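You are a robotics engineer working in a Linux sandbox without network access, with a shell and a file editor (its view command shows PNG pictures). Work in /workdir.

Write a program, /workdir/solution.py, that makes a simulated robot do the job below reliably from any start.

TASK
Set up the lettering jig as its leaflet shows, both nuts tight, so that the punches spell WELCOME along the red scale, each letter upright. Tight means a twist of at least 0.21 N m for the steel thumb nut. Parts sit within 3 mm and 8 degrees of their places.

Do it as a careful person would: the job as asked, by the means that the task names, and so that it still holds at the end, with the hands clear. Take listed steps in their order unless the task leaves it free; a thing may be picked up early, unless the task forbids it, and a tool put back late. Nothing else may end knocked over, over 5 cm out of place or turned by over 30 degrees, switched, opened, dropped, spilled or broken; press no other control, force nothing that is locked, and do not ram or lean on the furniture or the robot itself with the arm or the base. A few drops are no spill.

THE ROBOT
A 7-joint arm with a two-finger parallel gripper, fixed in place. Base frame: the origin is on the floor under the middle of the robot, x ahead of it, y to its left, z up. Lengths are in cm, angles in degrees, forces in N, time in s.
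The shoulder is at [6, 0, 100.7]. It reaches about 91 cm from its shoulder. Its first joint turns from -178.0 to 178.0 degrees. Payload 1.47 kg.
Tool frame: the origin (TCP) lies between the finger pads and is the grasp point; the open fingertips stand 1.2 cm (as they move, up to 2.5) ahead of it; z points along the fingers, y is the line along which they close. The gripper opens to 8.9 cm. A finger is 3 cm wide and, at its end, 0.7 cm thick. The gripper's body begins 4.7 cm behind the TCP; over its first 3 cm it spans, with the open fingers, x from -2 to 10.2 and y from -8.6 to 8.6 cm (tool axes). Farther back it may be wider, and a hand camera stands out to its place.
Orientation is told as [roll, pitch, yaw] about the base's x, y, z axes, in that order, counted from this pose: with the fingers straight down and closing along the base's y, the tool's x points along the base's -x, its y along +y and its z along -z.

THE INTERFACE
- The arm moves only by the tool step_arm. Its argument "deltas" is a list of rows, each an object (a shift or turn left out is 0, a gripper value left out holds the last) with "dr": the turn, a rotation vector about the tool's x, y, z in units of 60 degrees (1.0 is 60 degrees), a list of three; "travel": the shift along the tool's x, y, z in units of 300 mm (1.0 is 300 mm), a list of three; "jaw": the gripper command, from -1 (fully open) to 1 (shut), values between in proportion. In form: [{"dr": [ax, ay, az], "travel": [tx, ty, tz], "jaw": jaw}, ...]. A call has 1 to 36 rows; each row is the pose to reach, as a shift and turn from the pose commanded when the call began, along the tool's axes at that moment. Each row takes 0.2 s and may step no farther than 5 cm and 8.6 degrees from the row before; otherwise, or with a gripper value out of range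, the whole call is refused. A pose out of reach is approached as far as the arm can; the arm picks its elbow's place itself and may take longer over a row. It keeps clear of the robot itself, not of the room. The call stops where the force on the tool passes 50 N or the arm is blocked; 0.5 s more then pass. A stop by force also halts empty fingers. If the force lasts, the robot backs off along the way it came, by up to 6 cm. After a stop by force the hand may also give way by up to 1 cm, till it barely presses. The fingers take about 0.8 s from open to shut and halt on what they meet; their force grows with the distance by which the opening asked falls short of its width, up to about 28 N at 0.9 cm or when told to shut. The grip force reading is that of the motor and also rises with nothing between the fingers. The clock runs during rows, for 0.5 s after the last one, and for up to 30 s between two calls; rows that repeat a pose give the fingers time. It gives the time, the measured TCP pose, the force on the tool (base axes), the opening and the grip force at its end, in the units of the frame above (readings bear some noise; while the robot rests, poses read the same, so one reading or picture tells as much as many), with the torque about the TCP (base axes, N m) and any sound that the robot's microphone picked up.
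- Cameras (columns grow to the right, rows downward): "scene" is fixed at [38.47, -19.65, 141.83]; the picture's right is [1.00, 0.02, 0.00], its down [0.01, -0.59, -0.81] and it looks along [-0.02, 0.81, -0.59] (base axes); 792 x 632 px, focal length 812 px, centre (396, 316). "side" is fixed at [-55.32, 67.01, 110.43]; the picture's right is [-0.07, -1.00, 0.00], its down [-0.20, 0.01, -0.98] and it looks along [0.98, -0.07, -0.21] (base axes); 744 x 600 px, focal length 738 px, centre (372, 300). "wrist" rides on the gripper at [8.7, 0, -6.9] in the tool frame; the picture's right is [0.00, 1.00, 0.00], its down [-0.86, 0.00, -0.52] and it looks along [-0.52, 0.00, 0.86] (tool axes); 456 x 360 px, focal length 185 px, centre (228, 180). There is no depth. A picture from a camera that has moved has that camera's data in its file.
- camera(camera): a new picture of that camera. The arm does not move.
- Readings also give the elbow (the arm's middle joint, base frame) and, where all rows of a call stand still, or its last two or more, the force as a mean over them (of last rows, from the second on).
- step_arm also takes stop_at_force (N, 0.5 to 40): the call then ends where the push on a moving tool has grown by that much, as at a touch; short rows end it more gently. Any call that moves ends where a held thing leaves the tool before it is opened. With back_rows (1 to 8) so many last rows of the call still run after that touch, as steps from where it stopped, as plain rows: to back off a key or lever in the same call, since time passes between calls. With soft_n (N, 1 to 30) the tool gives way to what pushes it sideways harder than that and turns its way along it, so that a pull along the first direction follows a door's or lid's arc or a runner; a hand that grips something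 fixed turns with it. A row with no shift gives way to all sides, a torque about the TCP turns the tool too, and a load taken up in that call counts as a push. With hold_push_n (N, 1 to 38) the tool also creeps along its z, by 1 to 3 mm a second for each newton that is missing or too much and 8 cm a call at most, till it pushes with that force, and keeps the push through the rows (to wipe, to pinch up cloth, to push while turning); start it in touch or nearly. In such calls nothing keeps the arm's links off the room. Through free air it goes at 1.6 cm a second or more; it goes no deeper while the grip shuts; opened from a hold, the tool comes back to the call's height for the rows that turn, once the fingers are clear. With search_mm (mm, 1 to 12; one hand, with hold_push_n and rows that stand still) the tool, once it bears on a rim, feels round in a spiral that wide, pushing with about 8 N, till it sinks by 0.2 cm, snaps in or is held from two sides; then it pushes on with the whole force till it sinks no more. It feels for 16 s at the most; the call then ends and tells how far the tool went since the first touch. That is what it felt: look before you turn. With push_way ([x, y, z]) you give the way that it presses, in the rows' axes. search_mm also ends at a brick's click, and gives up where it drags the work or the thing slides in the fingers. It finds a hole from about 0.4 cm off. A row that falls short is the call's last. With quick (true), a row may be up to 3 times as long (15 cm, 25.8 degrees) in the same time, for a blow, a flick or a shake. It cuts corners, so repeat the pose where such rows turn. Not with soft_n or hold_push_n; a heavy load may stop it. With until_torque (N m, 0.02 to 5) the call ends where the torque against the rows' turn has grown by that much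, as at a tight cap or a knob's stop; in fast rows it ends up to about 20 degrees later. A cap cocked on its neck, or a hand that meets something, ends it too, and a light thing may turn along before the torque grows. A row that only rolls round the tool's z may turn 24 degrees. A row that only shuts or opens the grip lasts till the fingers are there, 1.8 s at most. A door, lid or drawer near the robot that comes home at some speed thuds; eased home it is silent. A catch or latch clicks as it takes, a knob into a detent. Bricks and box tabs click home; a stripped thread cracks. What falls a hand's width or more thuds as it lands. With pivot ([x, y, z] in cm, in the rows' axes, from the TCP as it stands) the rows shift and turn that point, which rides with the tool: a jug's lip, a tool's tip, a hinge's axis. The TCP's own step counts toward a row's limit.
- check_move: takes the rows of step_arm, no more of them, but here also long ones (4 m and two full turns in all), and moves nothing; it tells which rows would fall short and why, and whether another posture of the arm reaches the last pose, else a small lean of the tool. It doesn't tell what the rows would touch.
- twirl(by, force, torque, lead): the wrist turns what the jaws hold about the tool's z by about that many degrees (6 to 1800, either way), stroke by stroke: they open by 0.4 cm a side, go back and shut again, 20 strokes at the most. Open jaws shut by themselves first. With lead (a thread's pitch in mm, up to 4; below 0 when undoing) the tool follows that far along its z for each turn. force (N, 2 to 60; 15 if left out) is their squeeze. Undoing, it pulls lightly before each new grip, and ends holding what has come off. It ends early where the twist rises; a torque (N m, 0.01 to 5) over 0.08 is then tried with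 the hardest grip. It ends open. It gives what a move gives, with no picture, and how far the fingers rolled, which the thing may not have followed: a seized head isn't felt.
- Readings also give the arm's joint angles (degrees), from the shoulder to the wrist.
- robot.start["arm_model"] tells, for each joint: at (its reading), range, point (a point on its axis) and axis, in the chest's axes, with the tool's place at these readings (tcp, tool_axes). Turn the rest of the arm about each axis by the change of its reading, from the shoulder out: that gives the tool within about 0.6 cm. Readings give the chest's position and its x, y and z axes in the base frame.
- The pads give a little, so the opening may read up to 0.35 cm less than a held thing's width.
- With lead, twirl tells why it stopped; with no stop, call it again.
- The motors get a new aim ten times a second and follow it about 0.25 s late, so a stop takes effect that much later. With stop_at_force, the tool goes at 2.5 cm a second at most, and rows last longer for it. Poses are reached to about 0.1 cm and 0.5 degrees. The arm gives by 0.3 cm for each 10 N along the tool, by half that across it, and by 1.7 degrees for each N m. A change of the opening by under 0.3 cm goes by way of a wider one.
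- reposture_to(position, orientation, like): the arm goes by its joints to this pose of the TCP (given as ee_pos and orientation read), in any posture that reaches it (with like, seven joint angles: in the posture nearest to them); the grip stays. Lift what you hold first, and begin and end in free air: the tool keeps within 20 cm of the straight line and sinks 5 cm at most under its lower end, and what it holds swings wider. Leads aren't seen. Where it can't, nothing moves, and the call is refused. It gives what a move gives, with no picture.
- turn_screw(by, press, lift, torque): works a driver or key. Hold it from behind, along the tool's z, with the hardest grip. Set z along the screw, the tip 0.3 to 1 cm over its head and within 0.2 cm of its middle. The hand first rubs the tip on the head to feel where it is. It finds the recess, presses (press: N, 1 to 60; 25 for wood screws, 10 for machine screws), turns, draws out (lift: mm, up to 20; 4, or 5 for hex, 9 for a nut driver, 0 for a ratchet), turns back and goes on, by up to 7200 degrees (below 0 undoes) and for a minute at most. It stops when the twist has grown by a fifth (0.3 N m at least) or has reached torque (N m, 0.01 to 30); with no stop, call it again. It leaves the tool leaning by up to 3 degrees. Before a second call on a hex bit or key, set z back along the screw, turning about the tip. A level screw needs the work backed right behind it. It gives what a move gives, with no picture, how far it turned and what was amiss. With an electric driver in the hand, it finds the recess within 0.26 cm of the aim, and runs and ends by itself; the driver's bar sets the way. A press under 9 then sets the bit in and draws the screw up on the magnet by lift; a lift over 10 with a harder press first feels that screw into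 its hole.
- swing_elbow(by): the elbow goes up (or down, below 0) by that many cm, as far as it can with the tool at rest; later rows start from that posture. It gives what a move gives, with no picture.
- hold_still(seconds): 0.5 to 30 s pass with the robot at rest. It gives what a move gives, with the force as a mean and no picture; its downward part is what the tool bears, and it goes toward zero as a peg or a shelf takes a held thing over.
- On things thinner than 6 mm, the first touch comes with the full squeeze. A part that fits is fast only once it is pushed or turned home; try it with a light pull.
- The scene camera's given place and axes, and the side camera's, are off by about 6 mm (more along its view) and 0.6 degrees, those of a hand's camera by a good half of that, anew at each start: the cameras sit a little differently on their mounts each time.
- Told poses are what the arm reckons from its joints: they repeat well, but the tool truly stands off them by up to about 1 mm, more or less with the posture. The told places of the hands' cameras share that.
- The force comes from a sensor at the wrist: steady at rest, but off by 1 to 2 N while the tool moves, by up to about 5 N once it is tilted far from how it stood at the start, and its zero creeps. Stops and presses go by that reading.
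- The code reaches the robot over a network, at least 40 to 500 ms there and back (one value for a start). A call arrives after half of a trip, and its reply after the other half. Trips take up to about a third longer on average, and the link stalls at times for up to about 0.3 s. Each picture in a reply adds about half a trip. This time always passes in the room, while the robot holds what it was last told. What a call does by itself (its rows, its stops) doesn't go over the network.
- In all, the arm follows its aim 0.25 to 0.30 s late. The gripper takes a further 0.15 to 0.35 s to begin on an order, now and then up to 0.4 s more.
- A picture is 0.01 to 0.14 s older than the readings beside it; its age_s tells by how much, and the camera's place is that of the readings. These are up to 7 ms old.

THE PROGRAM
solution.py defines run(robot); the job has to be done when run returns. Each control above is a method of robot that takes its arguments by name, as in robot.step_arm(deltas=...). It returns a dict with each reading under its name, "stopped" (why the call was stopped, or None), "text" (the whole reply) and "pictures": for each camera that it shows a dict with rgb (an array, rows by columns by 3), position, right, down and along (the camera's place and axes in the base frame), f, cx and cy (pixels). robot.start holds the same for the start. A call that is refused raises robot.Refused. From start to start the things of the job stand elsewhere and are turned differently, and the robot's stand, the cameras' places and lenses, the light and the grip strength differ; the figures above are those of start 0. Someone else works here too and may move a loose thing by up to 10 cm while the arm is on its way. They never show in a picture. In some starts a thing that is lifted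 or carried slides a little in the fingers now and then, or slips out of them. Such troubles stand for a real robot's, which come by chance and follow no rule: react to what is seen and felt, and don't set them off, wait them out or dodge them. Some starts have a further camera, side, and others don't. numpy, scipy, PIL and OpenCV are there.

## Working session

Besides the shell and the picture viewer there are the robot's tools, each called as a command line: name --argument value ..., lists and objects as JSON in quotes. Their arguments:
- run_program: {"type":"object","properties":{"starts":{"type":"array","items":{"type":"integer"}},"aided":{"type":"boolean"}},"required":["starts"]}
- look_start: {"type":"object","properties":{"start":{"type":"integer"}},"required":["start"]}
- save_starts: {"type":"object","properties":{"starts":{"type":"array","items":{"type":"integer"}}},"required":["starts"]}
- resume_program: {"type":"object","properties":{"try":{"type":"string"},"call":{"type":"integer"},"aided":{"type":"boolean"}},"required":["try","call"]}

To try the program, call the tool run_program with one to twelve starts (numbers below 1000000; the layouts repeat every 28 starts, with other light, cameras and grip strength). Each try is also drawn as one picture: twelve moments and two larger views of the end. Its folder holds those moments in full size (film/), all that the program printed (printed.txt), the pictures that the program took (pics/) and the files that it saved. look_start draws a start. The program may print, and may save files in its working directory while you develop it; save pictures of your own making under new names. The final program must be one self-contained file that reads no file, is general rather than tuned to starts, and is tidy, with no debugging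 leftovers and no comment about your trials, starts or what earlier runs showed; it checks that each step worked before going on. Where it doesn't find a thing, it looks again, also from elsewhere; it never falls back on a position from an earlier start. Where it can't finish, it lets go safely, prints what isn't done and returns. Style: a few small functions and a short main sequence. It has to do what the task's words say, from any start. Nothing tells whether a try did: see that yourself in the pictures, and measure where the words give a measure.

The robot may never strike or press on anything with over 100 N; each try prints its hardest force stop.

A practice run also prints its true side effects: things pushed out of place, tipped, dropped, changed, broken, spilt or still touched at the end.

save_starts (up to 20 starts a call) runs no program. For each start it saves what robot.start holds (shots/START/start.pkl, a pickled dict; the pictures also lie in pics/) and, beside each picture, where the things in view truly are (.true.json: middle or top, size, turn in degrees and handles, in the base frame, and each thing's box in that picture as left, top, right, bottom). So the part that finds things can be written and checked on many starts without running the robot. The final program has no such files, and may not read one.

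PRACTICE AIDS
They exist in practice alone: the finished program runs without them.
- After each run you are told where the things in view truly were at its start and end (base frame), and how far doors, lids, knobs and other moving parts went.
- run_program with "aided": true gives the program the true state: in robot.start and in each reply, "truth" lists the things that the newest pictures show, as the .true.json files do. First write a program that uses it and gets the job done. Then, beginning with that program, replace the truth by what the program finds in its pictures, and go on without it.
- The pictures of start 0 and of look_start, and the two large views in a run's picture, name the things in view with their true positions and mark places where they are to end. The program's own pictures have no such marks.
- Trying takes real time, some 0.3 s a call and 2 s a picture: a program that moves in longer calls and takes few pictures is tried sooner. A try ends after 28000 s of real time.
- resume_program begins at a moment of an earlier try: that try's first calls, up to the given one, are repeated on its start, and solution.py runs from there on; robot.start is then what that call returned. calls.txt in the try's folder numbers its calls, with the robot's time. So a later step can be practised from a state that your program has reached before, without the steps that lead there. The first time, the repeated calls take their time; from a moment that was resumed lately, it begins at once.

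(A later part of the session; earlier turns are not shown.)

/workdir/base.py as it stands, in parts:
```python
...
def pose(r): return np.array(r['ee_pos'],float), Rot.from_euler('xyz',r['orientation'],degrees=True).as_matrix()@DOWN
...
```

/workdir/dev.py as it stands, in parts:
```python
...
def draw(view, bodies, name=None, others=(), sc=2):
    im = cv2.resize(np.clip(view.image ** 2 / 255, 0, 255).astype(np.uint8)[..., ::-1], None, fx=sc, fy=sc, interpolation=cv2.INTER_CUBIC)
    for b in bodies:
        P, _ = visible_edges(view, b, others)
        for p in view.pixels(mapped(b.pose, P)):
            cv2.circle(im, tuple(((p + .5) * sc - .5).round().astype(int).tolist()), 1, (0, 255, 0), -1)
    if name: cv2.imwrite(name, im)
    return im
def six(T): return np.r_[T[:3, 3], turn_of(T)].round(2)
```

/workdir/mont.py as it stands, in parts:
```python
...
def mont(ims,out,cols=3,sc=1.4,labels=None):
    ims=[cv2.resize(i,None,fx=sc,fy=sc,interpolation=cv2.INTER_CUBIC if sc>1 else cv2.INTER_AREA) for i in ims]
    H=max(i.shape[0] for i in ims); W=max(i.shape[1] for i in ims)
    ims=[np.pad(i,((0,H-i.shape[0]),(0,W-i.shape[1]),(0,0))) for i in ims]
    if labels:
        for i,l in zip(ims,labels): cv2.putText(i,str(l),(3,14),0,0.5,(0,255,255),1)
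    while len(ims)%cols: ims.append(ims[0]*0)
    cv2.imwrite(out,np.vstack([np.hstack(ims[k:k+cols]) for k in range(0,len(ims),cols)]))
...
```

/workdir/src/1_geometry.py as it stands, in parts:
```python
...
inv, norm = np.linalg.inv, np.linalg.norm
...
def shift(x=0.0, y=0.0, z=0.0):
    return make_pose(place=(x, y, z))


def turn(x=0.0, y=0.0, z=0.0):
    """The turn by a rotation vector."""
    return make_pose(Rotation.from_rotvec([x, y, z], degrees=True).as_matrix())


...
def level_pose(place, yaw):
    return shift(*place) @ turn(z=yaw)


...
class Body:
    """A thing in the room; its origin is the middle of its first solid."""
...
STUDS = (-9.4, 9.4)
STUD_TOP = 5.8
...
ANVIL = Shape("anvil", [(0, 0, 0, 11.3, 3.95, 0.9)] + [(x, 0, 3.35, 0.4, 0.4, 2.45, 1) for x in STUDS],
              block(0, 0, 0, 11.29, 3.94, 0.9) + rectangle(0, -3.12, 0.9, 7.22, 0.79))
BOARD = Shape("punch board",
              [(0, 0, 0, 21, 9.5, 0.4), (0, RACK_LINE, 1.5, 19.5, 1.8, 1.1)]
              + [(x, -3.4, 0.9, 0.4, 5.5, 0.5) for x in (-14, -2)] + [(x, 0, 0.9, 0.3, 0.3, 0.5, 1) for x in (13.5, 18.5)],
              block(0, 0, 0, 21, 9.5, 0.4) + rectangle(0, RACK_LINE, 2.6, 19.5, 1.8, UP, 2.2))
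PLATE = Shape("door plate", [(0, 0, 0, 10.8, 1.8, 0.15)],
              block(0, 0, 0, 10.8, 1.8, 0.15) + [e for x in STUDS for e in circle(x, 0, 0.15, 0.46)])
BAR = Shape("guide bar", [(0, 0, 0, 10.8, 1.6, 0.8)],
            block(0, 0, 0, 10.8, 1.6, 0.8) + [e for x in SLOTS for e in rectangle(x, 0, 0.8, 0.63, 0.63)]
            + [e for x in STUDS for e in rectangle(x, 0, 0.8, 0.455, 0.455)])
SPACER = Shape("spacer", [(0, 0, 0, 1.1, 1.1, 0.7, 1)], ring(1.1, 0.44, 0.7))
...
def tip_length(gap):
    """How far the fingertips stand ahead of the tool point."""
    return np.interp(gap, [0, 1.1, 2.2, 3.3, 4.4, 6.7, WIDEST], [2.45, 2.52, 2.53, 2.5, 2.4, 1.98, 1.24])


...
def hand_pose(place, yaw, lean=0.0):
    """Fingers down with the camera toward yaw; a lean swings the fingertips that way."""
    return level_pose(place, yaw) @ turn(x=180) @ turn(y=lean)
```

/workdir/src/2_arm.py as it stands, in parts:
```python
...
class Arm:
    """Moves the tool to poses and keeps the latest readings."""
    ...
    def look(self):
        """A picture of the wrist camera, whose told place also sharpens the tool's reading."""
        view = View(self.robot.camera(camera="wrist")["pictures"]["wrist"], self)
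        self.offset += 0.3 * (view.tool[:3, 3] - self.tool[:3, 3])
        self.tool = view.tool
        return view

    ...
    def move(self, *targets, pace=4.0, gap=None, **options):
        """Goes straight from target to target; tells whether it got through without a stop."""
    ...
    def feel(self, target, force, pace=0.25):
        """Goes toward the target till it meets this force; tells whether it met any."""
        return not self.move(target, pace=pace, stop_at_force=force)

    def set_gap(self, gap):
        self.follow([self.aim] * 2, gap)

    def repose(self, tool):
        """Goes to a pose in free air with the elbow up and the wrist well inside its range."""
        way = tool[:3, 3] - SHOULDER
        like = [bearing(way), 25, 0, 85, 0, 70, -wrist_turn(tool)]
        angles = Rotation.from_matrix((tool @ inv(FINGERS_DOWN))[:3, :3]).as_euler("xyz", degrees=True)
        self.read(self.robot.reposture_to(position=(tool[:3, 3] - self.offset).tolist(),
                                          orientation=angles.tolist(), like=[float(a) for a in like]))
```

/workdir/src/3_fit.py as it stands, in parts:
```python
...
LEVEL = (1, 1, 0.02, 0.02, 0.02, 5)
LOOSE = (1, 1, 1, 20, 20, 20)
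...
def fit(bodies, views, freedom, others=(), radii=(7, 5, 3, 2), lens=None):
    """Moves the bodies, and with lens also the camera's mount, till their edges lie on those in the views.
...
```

```bash
cd /workdir && cat src/2_arm.py src/3_fit.py dev.py body.py mk.sh mont.py tab.py
```

```text
# ---------------------------------------------------------------- the arm

class Arm:
    """Moves the tool to poses and keeps the latest readings."""

    def __init__(self, robot):
        self.robot = robot
        self.offset = np.zeros(3)
        self.lens_error = np.eye(4)
        self.read(robot.start)

    def read(self, reply, aim=None):
        """Takes in a reply; aim is the pose that the call has left commanded, where that is known."""
        axes = Rotation.from_euler("xyz", reply["orientation"], degrees=True).as_matrix()
        self.tool = make_pose(axes, reply["ee_pos"] + self.offset) @ FINGERS_DOWN
        self.gap, self.joints = reply["finger_gap"], reply["joint angles"]
        self.force, self.torque = np.array(reply["ft_force"]), np.array(reply["torque"])
        self.stopped, self.text = reply["stopped"], reply["text"]
        self.aim = self.tool if aim is None or self.stopped else blend(aim, self.tool, 0.4)

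    def look(self):
        """A picture of the wrist camera, whose told place also sharpens the tool's reading."""
        view = View(self.robot.camera(camera="wrist")["pictures"]["wrist"], self)
        self.offset += 0.3 * (view.tool[:3, 3] - self.tool[:3, 3])
        self.tool = view.tool
        return view

    def follow(self, poses, gap=None, **options):
        """Runs through the poses, a row each."""
        for first in range(0, len(poses), 36):
            steps = [inv(self.aim) @ pose for pose in poses[first:first + 36]]
            rows = [{"travel": (step[:3, 3] / 30).tolist(), "dr": (turn_of(step) / 60).tolist()} for step in steps]
            if gap is not None:
                rows[0]["jaw"] = float(np.clip(1 - 2 * gap / WIDEST, -1, 1))
            self.read(self.robot.step_arm(deltas=rows, **options), self.aim @ steps[-1])
            if self.stopped:
                return False
        return True

    def move(self, *targets, pace=4.0, gap=None, **options):
        """Goes straight from target to target; tells whether it got through without a stop."""
        poses = [self.aim]
        for target in targets:
            step = inv(poses[-1]) @ target
            count = int(max(norm(step[:3, 3]) / pace, norm(turn_of(step)) / 7.5)) + 1
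            poses += [blend(poses[-1], target, k / count) for k in range(1, count + 1)]
        return self.follow(poses[1:], gap, **options)

    def feel(self, target, force, pace=0.25):
        """Goes toward the target till it meets this force; tells whether it met any."""
        return not self.move(target, pace=pace, stop_at_force=force)

    def set_gap(self, gap):
        self.follow([self.aim] * 2, gap)

    def repose(self, tool):
        """Goes to a pose in free air with the elbow up and the wrist well inside its range."""
        way = tool[:3, 3] - SHOULDER
        like = [bearing(way), 25, 0, 85, 0, 70, -wrist_turn(tool)]
        angles = Rotation.from_matrix((tool @ inv(FINGERS_DOWN))[:3, :3]).as_euler("xyz", degrees=True)
        self.read(self.robot.reposture_to(position=(tool[:3, 3] - self.offset).tolist(),
                                          orientation=angles.tolist(), like=[float(a) for a in like]))


# ---------------------------------------------------------------- fitting shapes to pictures

LEVEL = (1, 1, 0.02, 0.02, 0.02, 5)
LOOSE = (1, 1, 1, 20, 20, 20)


class View:
    """A picture of the wrist camera with the pose that it was taken from."""

    def __init__(self, picture, arm):
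        self.told = make_pose(np.column_stack([picture[k] for k in ("right", "down", "along")]), picture["position"])
        self.told[:3, :3] = Rotation.from_matrix(self.told[:3, :3]).as_matrix()
        self.tool, self.hand, self.arm = self.told @ inv(LENS), hand_solids(arm.gap)[[0, *range(3, 11)]], arm
        self.focal, self.centre = picture["f"], np.array([picture["cx"], picture["cy"]]) - 0.5
        self.image = cv2.GaussianBlur(np.sqrt(picture["rgb"].astype(np.float32) * 255), (0, 0), 0.6)

    @property
    def camera(self):
        return self.told @ self.arm.lens_error

    def pixels(self, points):
        local = mapped(inv(self.camera), points)
        return self.focal * local[..., :2] / np.maximum(local[..., 2:], 0.1) + self.centre

    def colours(self, pixels):
        maps = np.atleast_3d(pixels.T).T.astype(np.float32) if pixels.ndim == 2 else pixels.astype(np.float32)
        return cv2.remap(self.image, maps, None, cv2.INTER_CUBIC).reshape(*pixels.shape[:-1], 3)

    def shows(self, points, others=()):
        """Which points lie in the picture and behind neither the hand nor one of the bodies."""
        eye = self.camera[:3, 3]
        seen = (np.abs(self.pixels(points) - self.centre) < self.centre - 4).all(1)
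        seen &= ~hidden(points, eye, self.tool, self.hand, 0.06)
        for body in others:
            seen &= ~hidden(points, eye, body.pose, body.shape.solids)
        return seen


def visible_edges(view, body, others):
    """The points and tangents, in the body's frame, of the edges that the view shows clearly."""
    eye = mapped(inv(body.pose), view.camera[:3, 3])
    edges = body.shape.edges_from(eye)
    rays = eye - edges[:, :3]
    widths = np.einsum("nfi,ni->nf", edges[:, 6:].reshape(-1, 2, 3), rays) * view.focal / (rays ** 2).sum(1)[:, None]
    edges = edges[(widths.max(1) > 0) & ((widths.min(1) <= 0) | (widths.min(1) > 3))]
    edges = edges[view.shows(mapped(body.pose, edges[:, :3]), [b for b in others if b is not body])]
    return edges[:, :3], edges[:, 3:6]


def match_edges(view, pose, points, tangents, radius):
    """For each edge sample: the picture's normal, where along it the nearest edge lies, and its strength."""
    at = view.pixels(mapped(pose, points))
    along = view.pixels(mapped(pose, points + 0.01 * tangents)) - at
    along /= norm(along, axis=1, keepdims=True) + 1e-9
    across = along[:, ::-1] * (-1, 1)
    steps = np.arange(-radius - 1, radius + 1.01, 0.5)
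    profile = sum(view.colours((at + k * along)[:, None] + steps[:, None] * across[:, None]) for k in (-1, 0, 1)) / 3
    slope = norm(profile[:, 2:] - profile[:, :-2], axis=2)
    left, middle, right = slope[:, :-2], slope[:, 1:-1], slope[:, 2:]
    peaks = middle * (middle > left) * (middle >= right)
    best = np.arange(len(at)), np.argmax(peaks * np.exp(-(steps[2:-2] / radius) ** 2), axis=1)
    fine = 0.25 * (left - right)[best] / np.minimum((left - 2 * middle + right)[best], -1e-6)
    return across, (across * at).sum(1) + steps[2:-2][best[1]] + np.clip(fine, -0.25, 0.25), peaks[best]


def edge_misfit(view, pose, points, across, found):
    """The misfit in pixels, and its slopes by a shift and turn of the body and of the camera."""
    relative = inv(view.camera) @ pose
    local = mapped(relative, points)
    flat = local[:, :2] / local[:, 2:]
    pull = view.focal / local[:, 2:] * np.column_stack([across, -(across * flat).sum(1)])
    on_body = pull @ relative[:3, :3]
    misfit = (across * (view.focal * flat + view.centre)).sum(1) - found
    return (misfit, np.hstack([on_body, np.radians(np.cross(points, on_body))]),
            -np.hstack([pull, np.radians(np.cross(local, pull))]))


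def fit(bodies, views, freedom, others=(), radii=(7, 5, 3, 2), lens=None):
    """Moves the bodies, and with lens also the camera's mount, till their edges lie on those in the views.

    freedom and lens tell how far each shift and turn is expected to be off. The result is, for each body,
    the share of its visible edges that the pictures confirm.
    """
    arm = views[0].arm
    starts = [body.pose for body in bodies] + [arm.lens_error]
    spread = np.concatenate([np.broadcast_to(freedom, (len(bodies), 6)).ravel(), lens or np.full(6, 1e-6)])
    change = np.zeros((len(starts), 6))
    for radius in radii:
        matches = []
        for (k, body), view in itertools.product(enumerate(bodies), views):
            points, tangents = visible_edges(view, body, others)
            if len(points):
                matches.append((k, view, points, *match_edges(view, body.pose, points, tangents, radius)))
        for _ in range(3):
            normal, gradient = np.diag(spread ** -2.0), change.ravel() / spread ** 2
            confirmed = np.zeros((len(bodies), 2))
            for k, view, points, across, found, strength in matches:
                misfit, by_body, by_lens = edge_misfit(view, bodies[k].pose, points, across, found)
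                slopes = np.zeros((len(points), len(spread)))
                slopes[:, 6 * k:6 * k + 6], slopes[:, -6:] = by_body, by_lens
                weight = np.clip(strength / 20 - 0.15, 0, 1) / (1 + (4 * misfit / radius) ** 2)
                normal += slopes.T @ (weight[:, None] * slopes)
                gradient += slopes.T @ (weight * misfit)
                confirmed[k] += ((strength > 6) & (np.abs(misfit) < 0.9)).sum(), len(points)
            change -= np.linalg.solve(normal, gradient).reshape(-1, 6)
            poses = [start @ shift(*c[:3]) @ turn(*c[3:]) for start, c in zip(starts, change)]
            for body, pose in zip(bodies, poses):
                body.pose = pose
            if lens:
                arm.lens_error = poses[-1]
    return confirmed[:, 0] / np.maximum(confirmed[:, 1], 20)


# ---- development helpers
import pickle, time
np.set_printoptions(precision=2, suppress=True, linewidth=160)
def draw(view, bodies, name=None, others=(), sc=2):
    im = cv2.resize(np.clip(view.image ** 2 / 255, 0, 255).astype(np.uint8)[..., ::-1], None, fx=sc, fy=sc, interpolation=cv2.INTER_CUBIC)
    for b in bodies:
        P, _ = visible_edges(view, b, others)
        for p in view.pixels(mapped(b.pose, P)):
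            cv2.circle(im, tuple(((p + .5) * sc - .5).round().astype(int).tolist()), 1, (0, 255, 0), -1)
    if name: cv2.imwrite(name, im)
    return im
def six(T): return np.r_[T[:3, 3], turn_of(T)].round(2)
def run(robot):
    a=Arm(robot)
    A=Body(ANVIL,level_pose((21.245,57.343,74.9),-45.08)); B=Body(BOARD,level_pose((43.149,29.025,74.4),-45.05))
    P=Body(PLATE,level_pose((32.8,30.024,75.95),-45.05)); G=Body(BAR,level_pose((30.673,24.78,74.8),-43.55))
    a.lens_error=shift(.039,-.184,.678)@turn(-.112,-.081,.264)
    def go(T,**k):
        hi=lambda T: shift(z=max(0,89-T[2,3]))@T
        a.move(hi(a.aim),hi(T),T,**k)
    def weigh():
        a.read(robot.hold_still(seconds=1),a.aim); return a.force
    a.repose(hand_pose((35,40,100),45))
    # hole grip
    T=G.pose@shift(0,-.5,.8)@turn(z=90)@turn(x=180)@turn(y=45)
    T=G.pose@shift(0,0,.8-.45)@turn(z=90)@turn(x=180)@turn(y=45)@shift(1.5,0,-2.45)
    print('reach',spare_reach(T),wrist_turn(T), T[:3,3])
    go(shift(z=3)@T,gap=3.3); v=a.look(); print(fit([G],[v],LOOSE),six(G.pose)); draw(v,[G],'a1.png'); print('gap',a.gap, weigh())
    T=G.pose@shift(0,0,.8-.45)@turn(z=90)@turn(x=180)@turn(y=45)@shift(1.5,0,-2.5)
    a.move(shift(z=1)@T); print(a.feel(T,3),six(inv(T)@a.tool),a.force)
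    a.set_gap(0); print('gap',a.gap,a.force); a.look()
    H=inv(a.tool)@G.pose
    a.move(shift(z=4)@a.aim,pace=1); print('gap',a.gap,weigh(),a.torque)
    v=a.look(); G.pose=a.tool@H; print(fit([G],[v],LOOSE),six(inv(a.tool@H)@G.pose)); draw(v,[G],'a2.png'); H=inv(a.tool)@G.pose
    W=A.pose@shift(0,-11,-.1)@inv(H)
    go(shift(z=2)@W); v=a.look(); G.pose=a.tool@H; print(fit([G],[v],LOOSE),six(inv(a.tool@H)@G.pose)); 
    print(a.feel(shift(z=-.3)@W,3),six(inv(W)@a.tool)); a.set_gap(3.3); a.move(shift(z=3)@a.aim); a.look()
    # punch
    K=Body(PUNCH,B.pose@shift(RACK_SLOTS[-1],7,4))
    T=K.pose@shift(0,0,3.6-1.6)@turn(z=90)@turn(x=180)@shift(0,0,-2.52)
    go(shift(z=4)@T,gap=3); v=a.look(); print(fit([K],[v],(.3,.3,.02,2,2,3),[B]),six(inv(B.pose)@K.pose)); draw(v,[K],'a3.png',[B])
    a.move(T); a.set_gap(0); print('gap',a.gap); H=inv(a.tool)@K.pose
    a.move(shift(z=4)@a.aim,pace=1); print(weigh()); a.move(shift(z=7)@a.aim); a.move(shift(-15,-15,0)@a.aim)
    v=a.look(); K.pose=a.tool@H; print(fit([K],[v],(.3,.1,.3,.5,5,.5)),six(inv(a.tool@H)@K.pose)); draw(v,[K],'a4.png')
    robot.camera(camera='scene'); robot.camera(camera='side')
cd /workdir; cat src/*.py dev.py body.py > solution.py; python3 -m py_compile solution.py
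import sys,cv2,glob,numpy as np
def mont(ims,out,cols=3,sc=1.4,labels=None):
    ims=[cv2.resize(i,None,fx=sc,fy=sc,interpolation=cv2.INTER_CUBIC if sc>1 else cv2.INTER_AREA) for i in ims]
    H=max(i.shape[0] for i in ims); W=max(i.shape[1] for i in ims)
    ims=[np.pad(i,((0,H-i.shape[0]),(0,W-i.shape[1]),(0,0))) for i in ims]
    if labels:
        for i,l in zip(ims,labels): cv2.putText(i,str(l),(3,14),0,0.5,(0,255,255),1)
    while len(ims)%cols: ims.append(ims[0]*0)
    cv2.imwrite(out,np.vstack([np.hstack(ims[k:k+cols]) for k in range(0,len(ims),cols)]))
if __name__=='__main__':
    d=glob.glob(f'runs/{sys.argv[1]}*')[0]; cols=int(sys.argv[2]); sc=float(sys.argv[3])
    fs=[glob.glob(f'{d}/pics/{int(k):03d}_*.png')[0] for k in sys.argv[4:]]
    mont([cv2.imread(f) for f in fs],'pics/v.png',cols,sc,sys.argv[4:])
import pickle,json,numpy as np,glob
def things(i):
    out=[]
    for c in ['scene','wrist','side']:
        try: t=json.load(open(f'/workdir/shots/{i}/pics/000_{c}.true.json'))['things']
        except: continue
        for x in t:
            if not any(o['name']==x['name'] and np.allclose(o['centre'],x['centre'],atol=.3) for o in out): out.append(x)
    return out
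if __name__=='__main__':
  for i in range(28):
    T=things(i)
    if i+28<40:
        for x in things(i+28):
            if not any(o['name']==x['name'] and np.allclose(o['centre'],x['centre'],atol=.5) for o in T): T.append(x)
    p=[x for x in T if x['name']=='blank door plate'][0]
    P=[x for x in T if 'punch' in x['name'] and 'letter' in x['name']]
    g=[x for x in P if 'green' in x['name']][0]; b=[x for x in P if 'blue' in x['name']][0]
    u=np.array(b['centre'][:2])-g['centre'][:2]; u/=np.linalg.norm(u); v=np.array([-u[1],u[0]])
    yaw=np.degrees(np.arctan2(u[1],u[0]))
    o=np.array(g['centre'][:2])+u*13.2-v*7
    bb=[x for x in T if x['name']=='punch board']
    print(i,'o',o.round(1),'yaw %.1f'%yaw, [(x['centre'],x['yaw']) for x in bb])
    s=''
    for x in sorted(T,key=lambda x:x['name']):
        if 'letter' in x['name'] and i>0: continue
        d=np.array(x['centre'][:2])-o
        s+='%s(%.1f,%.1f,%.1f y%d t%d) '%(x['name'].split()[-1][:5] if 'letter' not in x['name'] else x['name'][:6],d@u,d@v,x['centre'][2]-74,(x.get('yaw',yaw)-yaw+180)%360-180,x.get('tilt',-1))
    print('    ',s)
```

```bash
cd /workdir && ls runs runs/011_start5 runs/011_start5/pics && cat runs/011_start5/printed.txt && python3 tab.py | cut -c1-700 | head -70
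```

```text
runs:
003_start23
004_start0
005_start8
006_start8
007_start8
008_start5
009_start5
010_start5
011_start5

runs/011_start5:
a1.png
a2.png
a3.png
a4.png
calls.txt
film
film.png
pics
printed.txt
solution.py

runs/011_start5/pics:
000_scene.json
000_scene.png
000_side.json
000_side.png
000_wrist.json
000_wrist.png
004_wrist.json
004_wrist.png
010_wrist.json
010_wrist.png
014_wrist.json
014_wrist.png
016_wrist.json
016_wrist.png
021_wrist.json
021_wrist.png
024_wrist.json
024_wrist.png
033_wrist.json
033_wrist.png
034_scene.json
034_scene.png
035_side.json
035_side.png
reach 49.20222939046167 1.3520006804752143 [30.21 24.29 77.94]
[0.94] [ 30.69  24.82  74.84   1.47  -0.73 -43.53]
gap 3.27 [ 0.1 -0.2  0.7]
False [ 0.03  0.04  0.    0.09 -0.2   0.  ] [ 0.6 -0.4  0.6]
gap 2.73 [ 0.3 -0.8  0.4]
gap 2.73 [ 0.6 -0.4 -1.9] [0.03 0.1  0.12]
[0.95] [-0.02 -0.03 -0.03 -0.39  0.13 -0.1 ]
[0.97] [ 0.01 -0.03  0.   -0.7   0.15  0.  ]
True [ 0.06  0.01 -0.01  0.14 -0.13 -0.1 ]
[0.97] [17.58  7.11  4.    0.61  0.33  0.08]
gap 1.19
[ 0.7  0.  -0.5]
[0.71] [-0.01 -0.01 -0.01  0.04 -0.27 -0.  ]
0 o [47.5 47.2] yaw -43.9 [([47.5, 47.2, 75.5], -44.0)]
     space(11.7,-10.3,1.1 y-17 t32) space(13.4,0.1,1.5 y-177 t0) plate(-8.0,-6.6,1.9 y0 t0) bar(-2.3,-1.3,2.6 y-5 t0) blue l(17.5,7.0,4.4 y0 t0) green (-13.2,7.0,4.4 y0 t0) anvil(-35.7,4.2,3.3 y-1 t0) orange(13.2,7.0,4.4 y0 t0) pink l(8.7,7.0,4.4 y0 t0) board(-0.0,-0.0,1.5 y0 t0) purple(4.3,7.0,4.4 y0 t0) red le(-8.9,7.0,4.4 y0 t0) red le(-4.4,7.0,4.4 y0 t0) nut(11.8,-6.0,1.4 y0 t0) nut(-7.1,-12.9,0.6 y89 t0) white (-17.7,7.0,4.4 y0 t0) yellow(-0.0,7.0,4.4 y0 t0) 
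1 o [53.5 26. ] yaw -45.3 [([53.6, 26.0, 75.5], -45.0)]
     space(-2.2,12.1,1.2 y72 t35) space(-10.5,-12.3,0.7 y124 t0) plate(-8.0,-6.6,1.9 y0 t0) bar(-7.9,-0.0,2.6 y0 t0) anvil(-35.0,4.1,3.3 y0 t0) board(0.1,0.1,1.5 y0 t0) nut(16.7,1.3,1.4 y-46 t0) nut(17.6,-10.0,1.1 y136 t43) 
2 o [41.1 40.7] yaw -44.6 [([41.1, 40.7, 75.5], -45.0)]
     chalk(11.6,17.6,0.7 y0 t-1) space(4.3,-13.9,0.7 y-67 t0) space(12.6,-7.0,1.5 y74 t0) plate(-8.0,-6.5,1.9 y0 t0) bar(-2.8,-0.1,2.6 y161 t5) board(0.0,-0.0,1.5 y0 t0) nut(14.3,-1.4,1.4 y-91 t0) nut(-18.9,-12.8,0.6 y-108 t0) 
3 o [54.8 34. ] yaw -44.7 [([54.9, 34.0, 75.5], -45.0)]
     space(3.4,2.6,1.5 y145 t0) space(7.1,-2.1,1.5 y71 t0) plate(-7.9,-6.6,1.9 y0 t0) bar(-11.1,-10.8,1.3 y0 t17) board(0.1,0.0,1.5 y0 t0) nut(-4.0,2.5,1.4 y-1 t0) nut(17.5,-9.2,1.4 y-14 t0) 
4 o [50.2 36.1] yaw -45.0 [([50.2, 36.1, 75.5], -45.0)]
     space(7.1,-6.5,1.5 y-157 t0) space(18.5,0.1,1.5 y0 t0) plate(-8.0,-6.6,1.9 y0 t0) bar(-8.0,-0.1,2.6 y0 t0) anvil(-35.5,4.5,3.3 y0 t0) board(0.0,-0.0,1.5 y0 t0) nut(7.2,3.6,1.4 y2 t0) nut(12.8,-10.2,1.1 y119 t45) 
5 o [43.1 29. ] yaw -45.0 [([43.1, 29.0, 75.5], -45.0)]
     space(10.2,-3.0,1.5 y-126 t0) space(-6.6,-0.3,1.5 y-145 t0) plate(-8.0,-6.6,1.9 y0 t0) bar(-5.7,-11.8,0.8 y2 t0) anvil(-35.5,4.5,3.3 y0 t0) leafl(-36.0,24.0,13.9 y0 t0) board(0.0,-0.0,1.5 y0 t0) nut(-10.7,11.8,0.7 y-5 t6) nut(6.5,-10.5,0.8 y-66 t13) 
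6 o [47.9 42.3] yaw -44.7 [([48.0, 42.3, 75.5], -45.0)]
     chalk(12.8,16.7,0.7 y0 t-1) space(6.1,-10.2,1.1 y-10 t33) space(18.5,0.1,1.5 y0 t0) plate(-8.0,-6.6,1.9 y0 t0) bar(-8.0,0.0,2.6 y0 t0) board(0.1,0.0,1.5 y0 t0) nut(6.4,-1.7,1.4 y59 t0) nut(12.8,-13.6,0.6 y-117 t0) 
7 o [53.9 40.3] yaw -45.1 [([53.9, 40.2, 75.5], -45.0)]
     space(6.6,-4.7,1.5 y169 t0) space(11.4,-3.0,1.5 y-154 t0) plate(-7.9,-6.6,1.9 y0 t0) bar(-12.5,-10.9,1.2 y-179 t17) anvil(-35.1,3.8,3.3 y0 t0) board(0.1,-0.0,1.5 y0 t0) nut(7.5,-13.3,0.6 y-112 t0) nut(17.2,2.1,1.4 y38 t0) 
8 o [50.2 29. ] yaw -45.0 [([50.2, 29.0, 75.5], -45.0)]
     space(18.2,-4.7,1.5 y-134 t0) space(2.9,-11.2,0.7 y-178 t0) plate(-8.0,-6.6,1.9 y0 t0) bar(-8.0,-0.0,2.6 y0 t0) anvil(-35.5,4.5,3.3 y0 t0) leafl(-36.0,24.0,13.9 y0 t0) board(0.0,-0.0,1.5 y0 t0) nut(-7.8,10.5,1.0 y-3 t32) nut(14.0,-12.4,0.6 y-85 t0) 
9 o [ 67.7 -14.9] yaw -92.6 [([67.7, -14.9, 75.5], -93.0)]
     space(17.3,3.3,1.5 y127 t0) space(6.2,-5.3,1.5 y96 t0) plate(-8.0,-6.7,1.9 y0 t0) bar(-8.0,-0.1,2.6 y0 t0) board(0.0,-0.0,1.5 y0 t0) nut(11.5,2.2,1.4 y44 t0) nut(14.2,-6.2,1.4 y-105 t0) 
10 o [50.2 36.1] yaw -45.0 [([50.2, 36.1, 75.5], -45.0)]
     space(10.3,-6.7,1.5 y-14 t0) space(3.3,11.9,0.7 y-29 t0) plate(-8.0,-6.6,1.9 y0 t0) bar(-1.9,-1.5,2.6 y1 t0) anvil(-35.5,4.5,3.3 y0 t0) board(0.0,-0.0,1.5 y0 t0) nut(-13.4,10.5,0.8 y170 t13) nut(4.2,-12.0,0.6 y92 t0) 
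11 o [43.1 36.1] yaw -45.0 [([43.1, 36.1, 75.5], -45.0)]
     space(15.3,-6.1,1.5 y-11 t0) space(5.5,2.9,1.5 y166 t0) plate(-8.0,-6.6,1.9 y0 t0) bar(-7.9,-0.0,2.6 y0 t0) anvil(-35.5,4.5,3.3 y0 t0) board(0.0,-0.0,1.5 y0 t0) nut(-3.6,11.1,0.6 y53 t0) nut(10.3,-12.1,0.6 y-124 t0) 
12 o [41.7 36.5] yaw -43.6 [([41.7, 36.5, 75.5], -44.0)]
     space(3.3,13.6,0.7 y-15 t0) space(13.4,-8.2,1.5 y117 t0) plate(-8.0,-6.6,1.9 y0 t0) bar(-8.1,0.0,2.6 y0 t0) board(-0.0,-0.1,1.5 y0 t0) nut(7.9,-6.8,1.4 y-177 t0) nut(18.2,-8.6,1.4 y128 t0) 
13 o [47.5 40. ] yaw -38.7 []
     space(8.1,-7.8,1.5 y-138 t0) space(14.8,10.3,1.1 y-99 t32) plate(-7.9,-6.6,1.9 y0 t0) bar(-1.7,-3.2,2.6 y179 t0) nut(7.8,2.3,1.4 y19 t0) nut(14.8,-6.2,1.4 y47 t0) 
14 o [46.7 25.5] yaw -45.0 [([46.7, 25.5, 75.5], -45.0)]
     space(-10.3,12.2,1.1 y-103 t27) space(16.7,-11.9,0.7 y-143 t0) plate(-8.0,-6.6,1.9 y0 t0) bar(-10.4,-0.6,2.6 y171 t0) board(0.0,-0.0,1.5 y0 t0) nut(10.3,-11.9,0.6 y-64 t0) nut(8.3,-6.4,1.4 y67 t0) 
15 o [46.7 32.5] yaw -44.9 [([46.7, 32.5, 75.5], -45.0)]
     space(5.2,-1.6,1.5 y-166 t0) space(6.6,11.3,0.7 y104 t0) plate(-8.1,-6.7,1.9 y0 t0) bar(-3.1,3.4,2.1 y0 t21) anvil(-35.6,4.5,3.3 y0 t0) board(0.0,-0.0,1.5 y0 t0) nut(-3.7,10.9,0.6 y-69 t0) nut(14.6,-12.4,0.6 y3 t0) 
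16 o [53.7 32.5] yaw -44.9 [([53.7, 32.5, 75.5], -45.0)]
     space(5.8,11.7,0.7 y44 t0) space(15.6,-1.5,1.5 y-165 t0) plate(-8.0,-6.6,1.9 y0 t0) bar(-8.0,0.1,2.6 y0 t0) board(0.0,-0.0,1.5 y0 t0) nut(-4.8,12.4,1.1 y-96 t40) nut(8.0,0.9,1.4 y-51 t0) 
17 o [50.2 29. ] yaw -45.0 [([50.2, 29.0, 75.5], -45.0)]
     space(-13.2,-11.0,0.7 y-85 t0) space(16.2,-7.8,1.5 y-24 t0) plate(-8.0,-6.6,1.9 y0 t0) bar(-8.0,-0.0,2.6 y0 t0) board(0.0,-0.0,1.5 y0 t0) nut(-3.9,11.9,0.7 y-128 t6) nut(6.6,-7.8,1.4 y141 t0) 
18 o [53.8 41. ] yaw -45.8 [([53.8, 41.0, 75.5], -46.0)]
     space(15.8,-13.1,0.7 y119 t0) space(18.5,0.2,1.5 y0 t0) plate(-8.0,-6.6,1.9 y0 t0) bar(-8.0,-0.0,2.6 y0 t0) board(-0.0,0.0,1.5 y0 t0) nut(7.4,0.9,1.4 y63 t0) nut(17.6,-4.2,1.4 y-23 t0) 
19 o [50.2 43.1] yaw -44.9 []
     space(-10.4,11.7,0.7 y-54 t0) space(2.3,-13.4,0.7 y-83 t0) plate(-8.0,-6.6,1.9 y0 t0) bar(-0.1,-1.6,2.5 y-177 t5) nut(-12.5,-12.0,0.6 y15 t0) nut(-4.3,-12.3,0.6 y81 t0) 
20 o [43.6 38.2] yaw -42.0 [([43.6, 38.2, 75.5], -42.0)]
     space(5.6,-0.6,1.5 y72 t0) space(-1.6,-13.9,0.7 y-87 t0) plate(-8.0,-6.5,1.9 y0 t0) bar(-8.0,0.1,2.6 y0 t0) board(-0.0,0.0,1.5 y0 t0) nut(-12.8,-13.2,0.6 y-153 t0) nut(17.9,-8.9,1.4 y-114 t0) 
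21 o [40.1 34.2] yaw -41.6 [([40.1, 34.2, 75.5], -42.0)]
     space(16.6,10.3,1.1 y95 t31) space(8.2,-0.2,1.5 y63 t0) plate(-8.1,-6.6,1.9 y0 t0) bar(-8.0,-0.0,2.6 y0 t0) board(-0.0,-0.0,1.5 y0 t0) nut(18.2,-3.7,1.4 y29 t0) nut(5.2,-13.8,0.6 y-18 t0) 
22 o [46.7 39.6] yaw -45.0 []
     space(7.5,-3.8,1.5 y124 t0) space(18.5,0.2,1.5 y0 t0) plate(-8.0,-6.6,1.9 y0 t0) bar(-7.3,3.1,2.2 y0 t24) anvil(-35.5,4.5,3.3 y0 t0) nut(11.0,-10.5,1.0 y-106 t29) nut(15.1,-5.7,1.4 y169 t0) 
23 o [49.3 28.1] yaw -44.3 []
     space(10.0,-7.5,1.5 y118 t0) space(8.0,12.3,0.7 y179 t0) plate(-8.1,-6.6,1.9 y0 t0) bar(-8.0,0.0,2.6 y0 t0) anvil(-35.5,6.2,3.3 y0 t0) leafl(-35.8,25.6,13.9 y0 t0) nut(-6.1,13.2,0.9 y-179 t22) nut(3.3,13.6,0.6 y-9 t0) 
24 o [46.7 40.4] yaw -45.0 [([46.7, 40.4, 75.5], -45.0)]
     space(11.5,-10.3,1.1 y-64 t32) space(1.4,-12.4,0.7 y43 t0) plate(-8.0,-6.6,1.9 y0 t0) bar(-7.3,-3.0,2.6 y179 t0) anvil(-35.0,3.9,3.3 y0 t0) board(0.0,-0.0,1.5 y0 t0) nut(-2.7,3.3,1.4 y91 t0) nut(8.3,-1.5,1.4 y63 t0) 
25 o [47.8 40.2] yaw -45.7 [([47.8, 40.2, 75.5], -46.0)]
     space(12.0,-13.4,0.7 y-92 t0) space(6.3,-12.9,0.7 y148 t0) plate(-8.0,-6.6,1.9 y0 t0) bar(14.7,1.9,2.1 y-4 t18) anvil(-36.0,2.8,3.3 y0 t0) board(-0.0,0.0,1.5 y0 t0) nut(-0.8,-13.4,0.6 y50 t0) nut(0.9,1.1,1.4 y90 t0) 
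26 o [44.4 30. ] yaw -44.9 [([44.5, 30.0, 75.5], -45.0)]
     space(12.2,-9.2,1.5 y-164 t0) space(-24.9,-7.3,0.7 y-39 t0) plate(-8.0,-6.6,1.9 y0 t0) bar(-7.9,-0.0,2.6 y0 t0) anvil(-35.7,3.0,3.3 y0 t0) board(0.1,0.0,1.5 y0 t0) nut(-7.6,-13.8,0.6 y-103 t0) nut(17.2,-10.0,1.2 y129 t45) 
27 o [46.7 32.5] yaw -44.9 [([46.7, 32.5, 75.5], -45.0)]
     space(9.6,-11.4,1.0 y8 t90) space(11.9,12.1,0.7 y145 t0) plate(-8.1,-6.7,1.9 y0 t0) bar(-8.1,-0.0,2.6 y0 t0) board(0.0,-0.0,1.5 y0 t0) nut(8.6,2.4,1.4 y-44 t0) nut(16.7,0.5,1.4 y140 t0) 
```

View /workdir/start0/pics/000_scene.png

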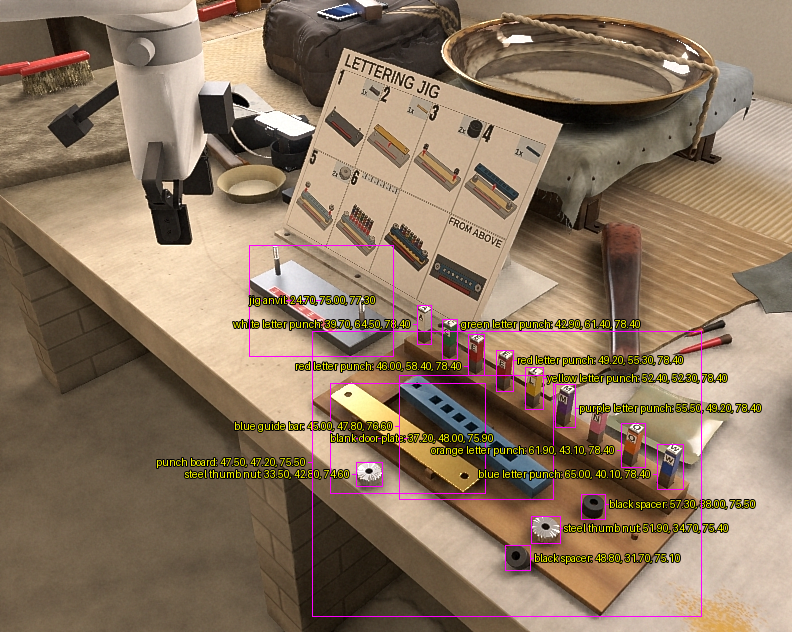

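```bash
cd /workdir && cat > body.py <<'EOF'
def run(robot):
    a=Arm(robot)
    A=Body(ANVIL,level_pose((21.245,57.343,74.9),-45.08)); B=Body(BOARD,level_pose((43.149,29.025,74.4),-45.05))
    P=Body(PLATE,level_pose((32.8,30.024,75.95),-45.05)); G=Body(BAR,level_pose((30.673,24.78,74.8),-43.55))
    S=[Body(SPACER,B.pose@shift(10.2,-3,1.1)),Body(SPACER,B.pose@shift(-6.6,-.3,1.1))]
    a.lens_error=shift(.039,-.184,.678)@turn(-.112,-.081,.264)
    n=[0]
    def snap(v,bs,others=()):
        n[0]+=1; draw(v,bs,'a%d.png'%n[0],others)
    def go(T,**k):
        hi=lambda T: shift(z=max(0,89-T[2,3]))@T
        a.move(hi(a.aim),hi(T),T,**k)
    def pick(b,grip,gap,free):
        go(shift(z=3)@b.pose@grip,gap=gap); v=a.look(); print(b.shape.name,fit([b],[v],free),six(b.pose)); snap(v,[b])
        print(a.feel(b.pose@grip,4,pace=1)); a.set_gap(0); a.look(); H=inv(a.tool)@b.pose; print('gap',a.gap,a.force)
        a.move(shift(z=4)@a.aim,pace=1.5); return H
    def put(b,H,W,free,others):
        top=shift(z=A.pose[2,3]+STUD_TOP+b.shape.half[2]-W[2,3])@W
        go(shift(z=.8)@top@inv(H)); v=a.look(); b.pose=a.tool@H
        print('held',fit([b],[v],free),six(inv(a.tool@H)@b.pose)); H=inv(a.tool)@b.pose
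        A0=A.pose; print('anvil',fit([A],[v],(.1,.1,.02,.02,.02,.3),others+[b],radii=(3,2)),six(inv(A0)@A.pose)); snap(v,[b,A],others+[b])
        top=A.pose@inv(A0)@top; W=A.pose@inv(A0)@W
        a.move(shift(z=.3)@top@inv(H)); a.look(); print('off',six(inv(top)@a.tool@H))
        print('feel',a.feel(shift(z=-.3)@W@inv(H),3),six(inv(W)@a.tool@H),a.force,a.torque); 
        v=a.look(); b.pose=a.tool@H; snap(v,[b,A],others+[b])
        a.set_gap(a.gap+1); a.move(shift(z=6)@a.aim); b.pose=W
        v=a.look(); print('after',fit([b],[v],LOOSE),six(inv(W)@b.pose)); snap(v,[b,A],others+[b])
    a.repose(hand_pose((35,40,100),-45))
    H=pick(P,shift(0,0,-.25)@turn(x=180)@shift(0,0,-tip_length(3.6)),4.8,LEVEL)
    put(P,H,A.pose@shift(0,0,1.05),(.5,.3,.3,3,3,3),[])
    for s,x in zip(S,STUDS):
        s.pose=level_pose(s.place,45)
        H=pick(s,shift(0,0,-.5)@turn(x=180)@shift(0,0,-tip_length(2.2)),3.6,(1,1,.02,.02,.02,.02))
        put(s,H,A.pose@shift(x,0,1.9)@turn(z=90),(.3,.1,.05,1,1,.01),[P])
    H=pick(G,shift(0,0,-.6)@turn(x=180)@shift(0,0,-tip_length(3.2)),4.0,LEVEL)
    put(G,H,A.pose@shift(0,0,3.4),(.5,.3,.3,3,3,3),[P])
EOF
sh mk.sh
```

```text
(no output)
```

run_program --starts '[5]'

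```text
start 5: the program ran to its end; ended at 102 s after 61 calls; force stops 0; side effects: none; picture: runs/012_start5/film.png
truly, at the start (base frame, cm): blank door plate middle [32.8, 30.0, 75.9], turned -45.0 degrees; blue guide bar middle [30.7, 24.7, 74.8], turned -43.0 degrees; black spacer middle [48.2, 19.7, 75.5], turned -171.0 degrees; black spacer middle [38.2, 33.5, 75.5], turned 170.0 degrees; green letter punch middle [38.7, 43.3, 78.4], turned -45.0 degrees; red letter punch middle [41.9, 40.2, 78.4], turned -45.0 degrees; red letter punch middle [45.0, 37.1, 78.4], turned -45.0 degrees; yellow letter punch middle [48.1, 33.9, 78.4], turned -45.0 degrees; purple letter punch middle [51.2, 30.8, 78.4], turned -45.0 degrees; orange letter punch middle [57.4, 24.6, 78.4], turned -45.0 degrees; blue letter punch middle [60.5, 21.5, 78.4], turned -45.0 degrees; steel thumb nut middle [43.9, 44.9, 74.7], turned -50.0 degrees; steel thumb nut middle [40.3, 17.0, 74.8], turned -111.0 degrees; jig anvil middle [21.2, 57.3, 77.3], turned -45.0 degrees; white letter punch middle [35.6, 46.4, 78.4], turned -45.0 degrees; jig leaflet middle [34.6, 71.4, 87.9], turned -45.0 degrees
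truly, at the end (base frame, cm): blank door plate middle [21.2, 57.3, 75.9], turned -45.0 degrees; blue guide bar middle [21.2, 57.3, 78.3], turned -45.0 degrees; black spacer middle [14.6, 63.9, 76.8], turned -140.0 degrees; black spacer middle [27.9, 50.7, 76.8], turned 170.0 degrees; green letter punch middle [38.7, 43.3, 78.4], turned -45.0 degrees; red letter punch middle [41.9, 40.2, 78.4], turned -45.0 degrees; red letter punch middle [45.0, 37.1, 78.4], turned -45.0 degrees; yellow letter punch middle [48.1, 33.9, 78.4], turned -45.0 degrees; purple letter punch middle [51.2, 30.8, 78.4], turned -45.0 degrees; orange letter punch middle [57.4, 24.6, 78.4], turned -45.0 degrees; blue letter punch middle [60.5, 21.5, 78.4], turned -45.0 degrees; steel thumb nut middle [43.9, 44.9, 74.7], turned -50.0 degrees; steel thumb nut middle [40.3, 17.0, 74.8], turned -111.0 degrees; jig anvil middle [21.2, 57.3, 77.3], turned -45.0 degrees; jig leaflet middle [34.6, 71.4, 87.9], turned -45.0 degrees; white letter punch middle [35.6, 46.4, 78.4], turned -45.0 degrees
door plate [0.97] [ 32.8   30.02  75.95   0.     0.   -45.07]
False
gap 3.59 [-0.1 -0.2  0.6]
held [0.91] [ 0.04  0.01 -0.03  0.22  0.1   0.11]
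anvil [0.89] [-0.    0.04 -0.01 -0.    0.   -0.2 ]
off [-0.07  0.04  0.26  0.15  0.09  0.3 ]
feel True [-0.    0.    4.8   0.15  0.08  0.26] [ 0.3 -0.2 -1.4] [0.04 0.04 0.  ]
after [0.89] [-0.06 -0.02  0.04 -0.56 -0.02  0.  ]
spacer [1.] [48.14 19.73 75.5  -0.    0.   45.  ]
False
gap 2.16 [ 0.  -0.1  0.5]
held [1.] [-0.06  0.04 -0.03 -0.13  0.04  0.  ]
anvil [0.95] [-0.   -0.05  0.   -0.    0.    0.17]
off [ 0.05 -0.06  0.15 -0.03 -0.06  0.15]
feel True [ 0.05 -0.06  4.49 -0.03 -0.03  0.17] [ 0.3 -0.6  0.6] [0.05 0.07 0.01]
after [0.27] [-0.81  0.4   0.71  0.22 17.77  9.38]
spacer [1.] [38.17 33.54 75.5  -0.    0.   45.  ]
False
gap 2.16 [0.4 0.2 0.5]
held [1.] [-0.04  0.04 -0.03 -0.12 -0.1   0.  ]
anvil [0.86] [ 0.01 -0.01 -0.   -0.    0.    0.23]
off [ 0.01 -0.01  0.31  0.21 -0.36 -0.16]
feel True [-0.   -0.01  4.46  0.22 -0.21 -0.15] [ 0.3 -0.5  0.6] [0.03 0.07 0.  ]
after [0.77] [-0.18 -0.01 -0.41 -0.29  7.55 -1.86]
guide bar [0.97] [ 30.67  24.78  74.81   0.     0.   -43.49]
True
gap 3.21 [0.2 0.1 2.2]
held [0.94] [-0.01  0.12 -0.   -0.39  0.07  0.32]
anvil [0.96] [ 0.01  0.07 -0.01 -0.   -0.   -0.26]
off [ 0.02  0.03  0.27  0.18 -0.05  0.17]
feel True [ 0.03 -0.01  3.16  0.09 -0.12  0.17] [ 0.5 -0.5 -1.8] [0.04 0.08 0.02]
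after [0.99] [-0.04  0.06 -0.04  4.08  0.27  0.18]
```

```bash
cd /workdir && cat runs/012_start5/calls.txt | cut -c1-200 | head -70; python3 -c "
from mont import *
mont([cv2.imread('runs/012_start5/a%d.png'%k) for k in (2,3,4,6,7,8,14,15,16)],'pics/v.png',3,0.7)"
```

```text
1 4.7 s reposture_to
2 8.0 s step_arm
3 8.4 s camera
4 10.9 s step_arm
5 12.9 s step_arm
6 13.4 s camera
7 15.2 s step_arm
8 18.8 s step_arm
9 19.3 s camera
10 20.8 s step_arm
11 21.2 s camera
12 23.1 s step_arm
13 23.7 s camera
14 25.8 s step_arm
15 27.2 s step_arm
16 27.6 s camera
17 32.7 s step_arm
18 33.2 s camera
19 35.7 s step_arm
20 37.7 s step_arm
21 38.2 s camera
22 40.1 s step_arm
23 44.7 s step_arm
24 45.2 s camera
25 46.6 s step_arm
26 47.1 s camera
27 49.0 s step_arm
28 49.5 s camera
29 51.6 s step_arm
30 53.1 s step_arm
31 53.6 s camera
32 57.9 s step_arm
33 58.4 s camera
34 60.9 s step_arm
35 62.9 s step_arm
36 63.4 s camera
37 65.2 s step_arm
38 68.2 s step_arm
39 68.7 s camera
40 70.2 s step_arm
41 70.7 s camera
42 72.6 s step_arm
43 73.1 s camera
44 75.4 s step_arm
45 76.8 s step_arm
46 77.3 s camera
47 82.2 s step_arm
48 82.6 s camera
49 85.3 s step_arm
50 87.1 s step_arm
51 87.6 s camera
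52 89.5 s step_arm
53 93.1 s step_arm
54 93.5 s camera
55 95.0 s step_arm
56 95.5 s camera
57 97.4 s step_arm
58 97.9 s camera
59 99.9 s step_arm
60 101.3 s step_arm
61 101.8 s camera
```

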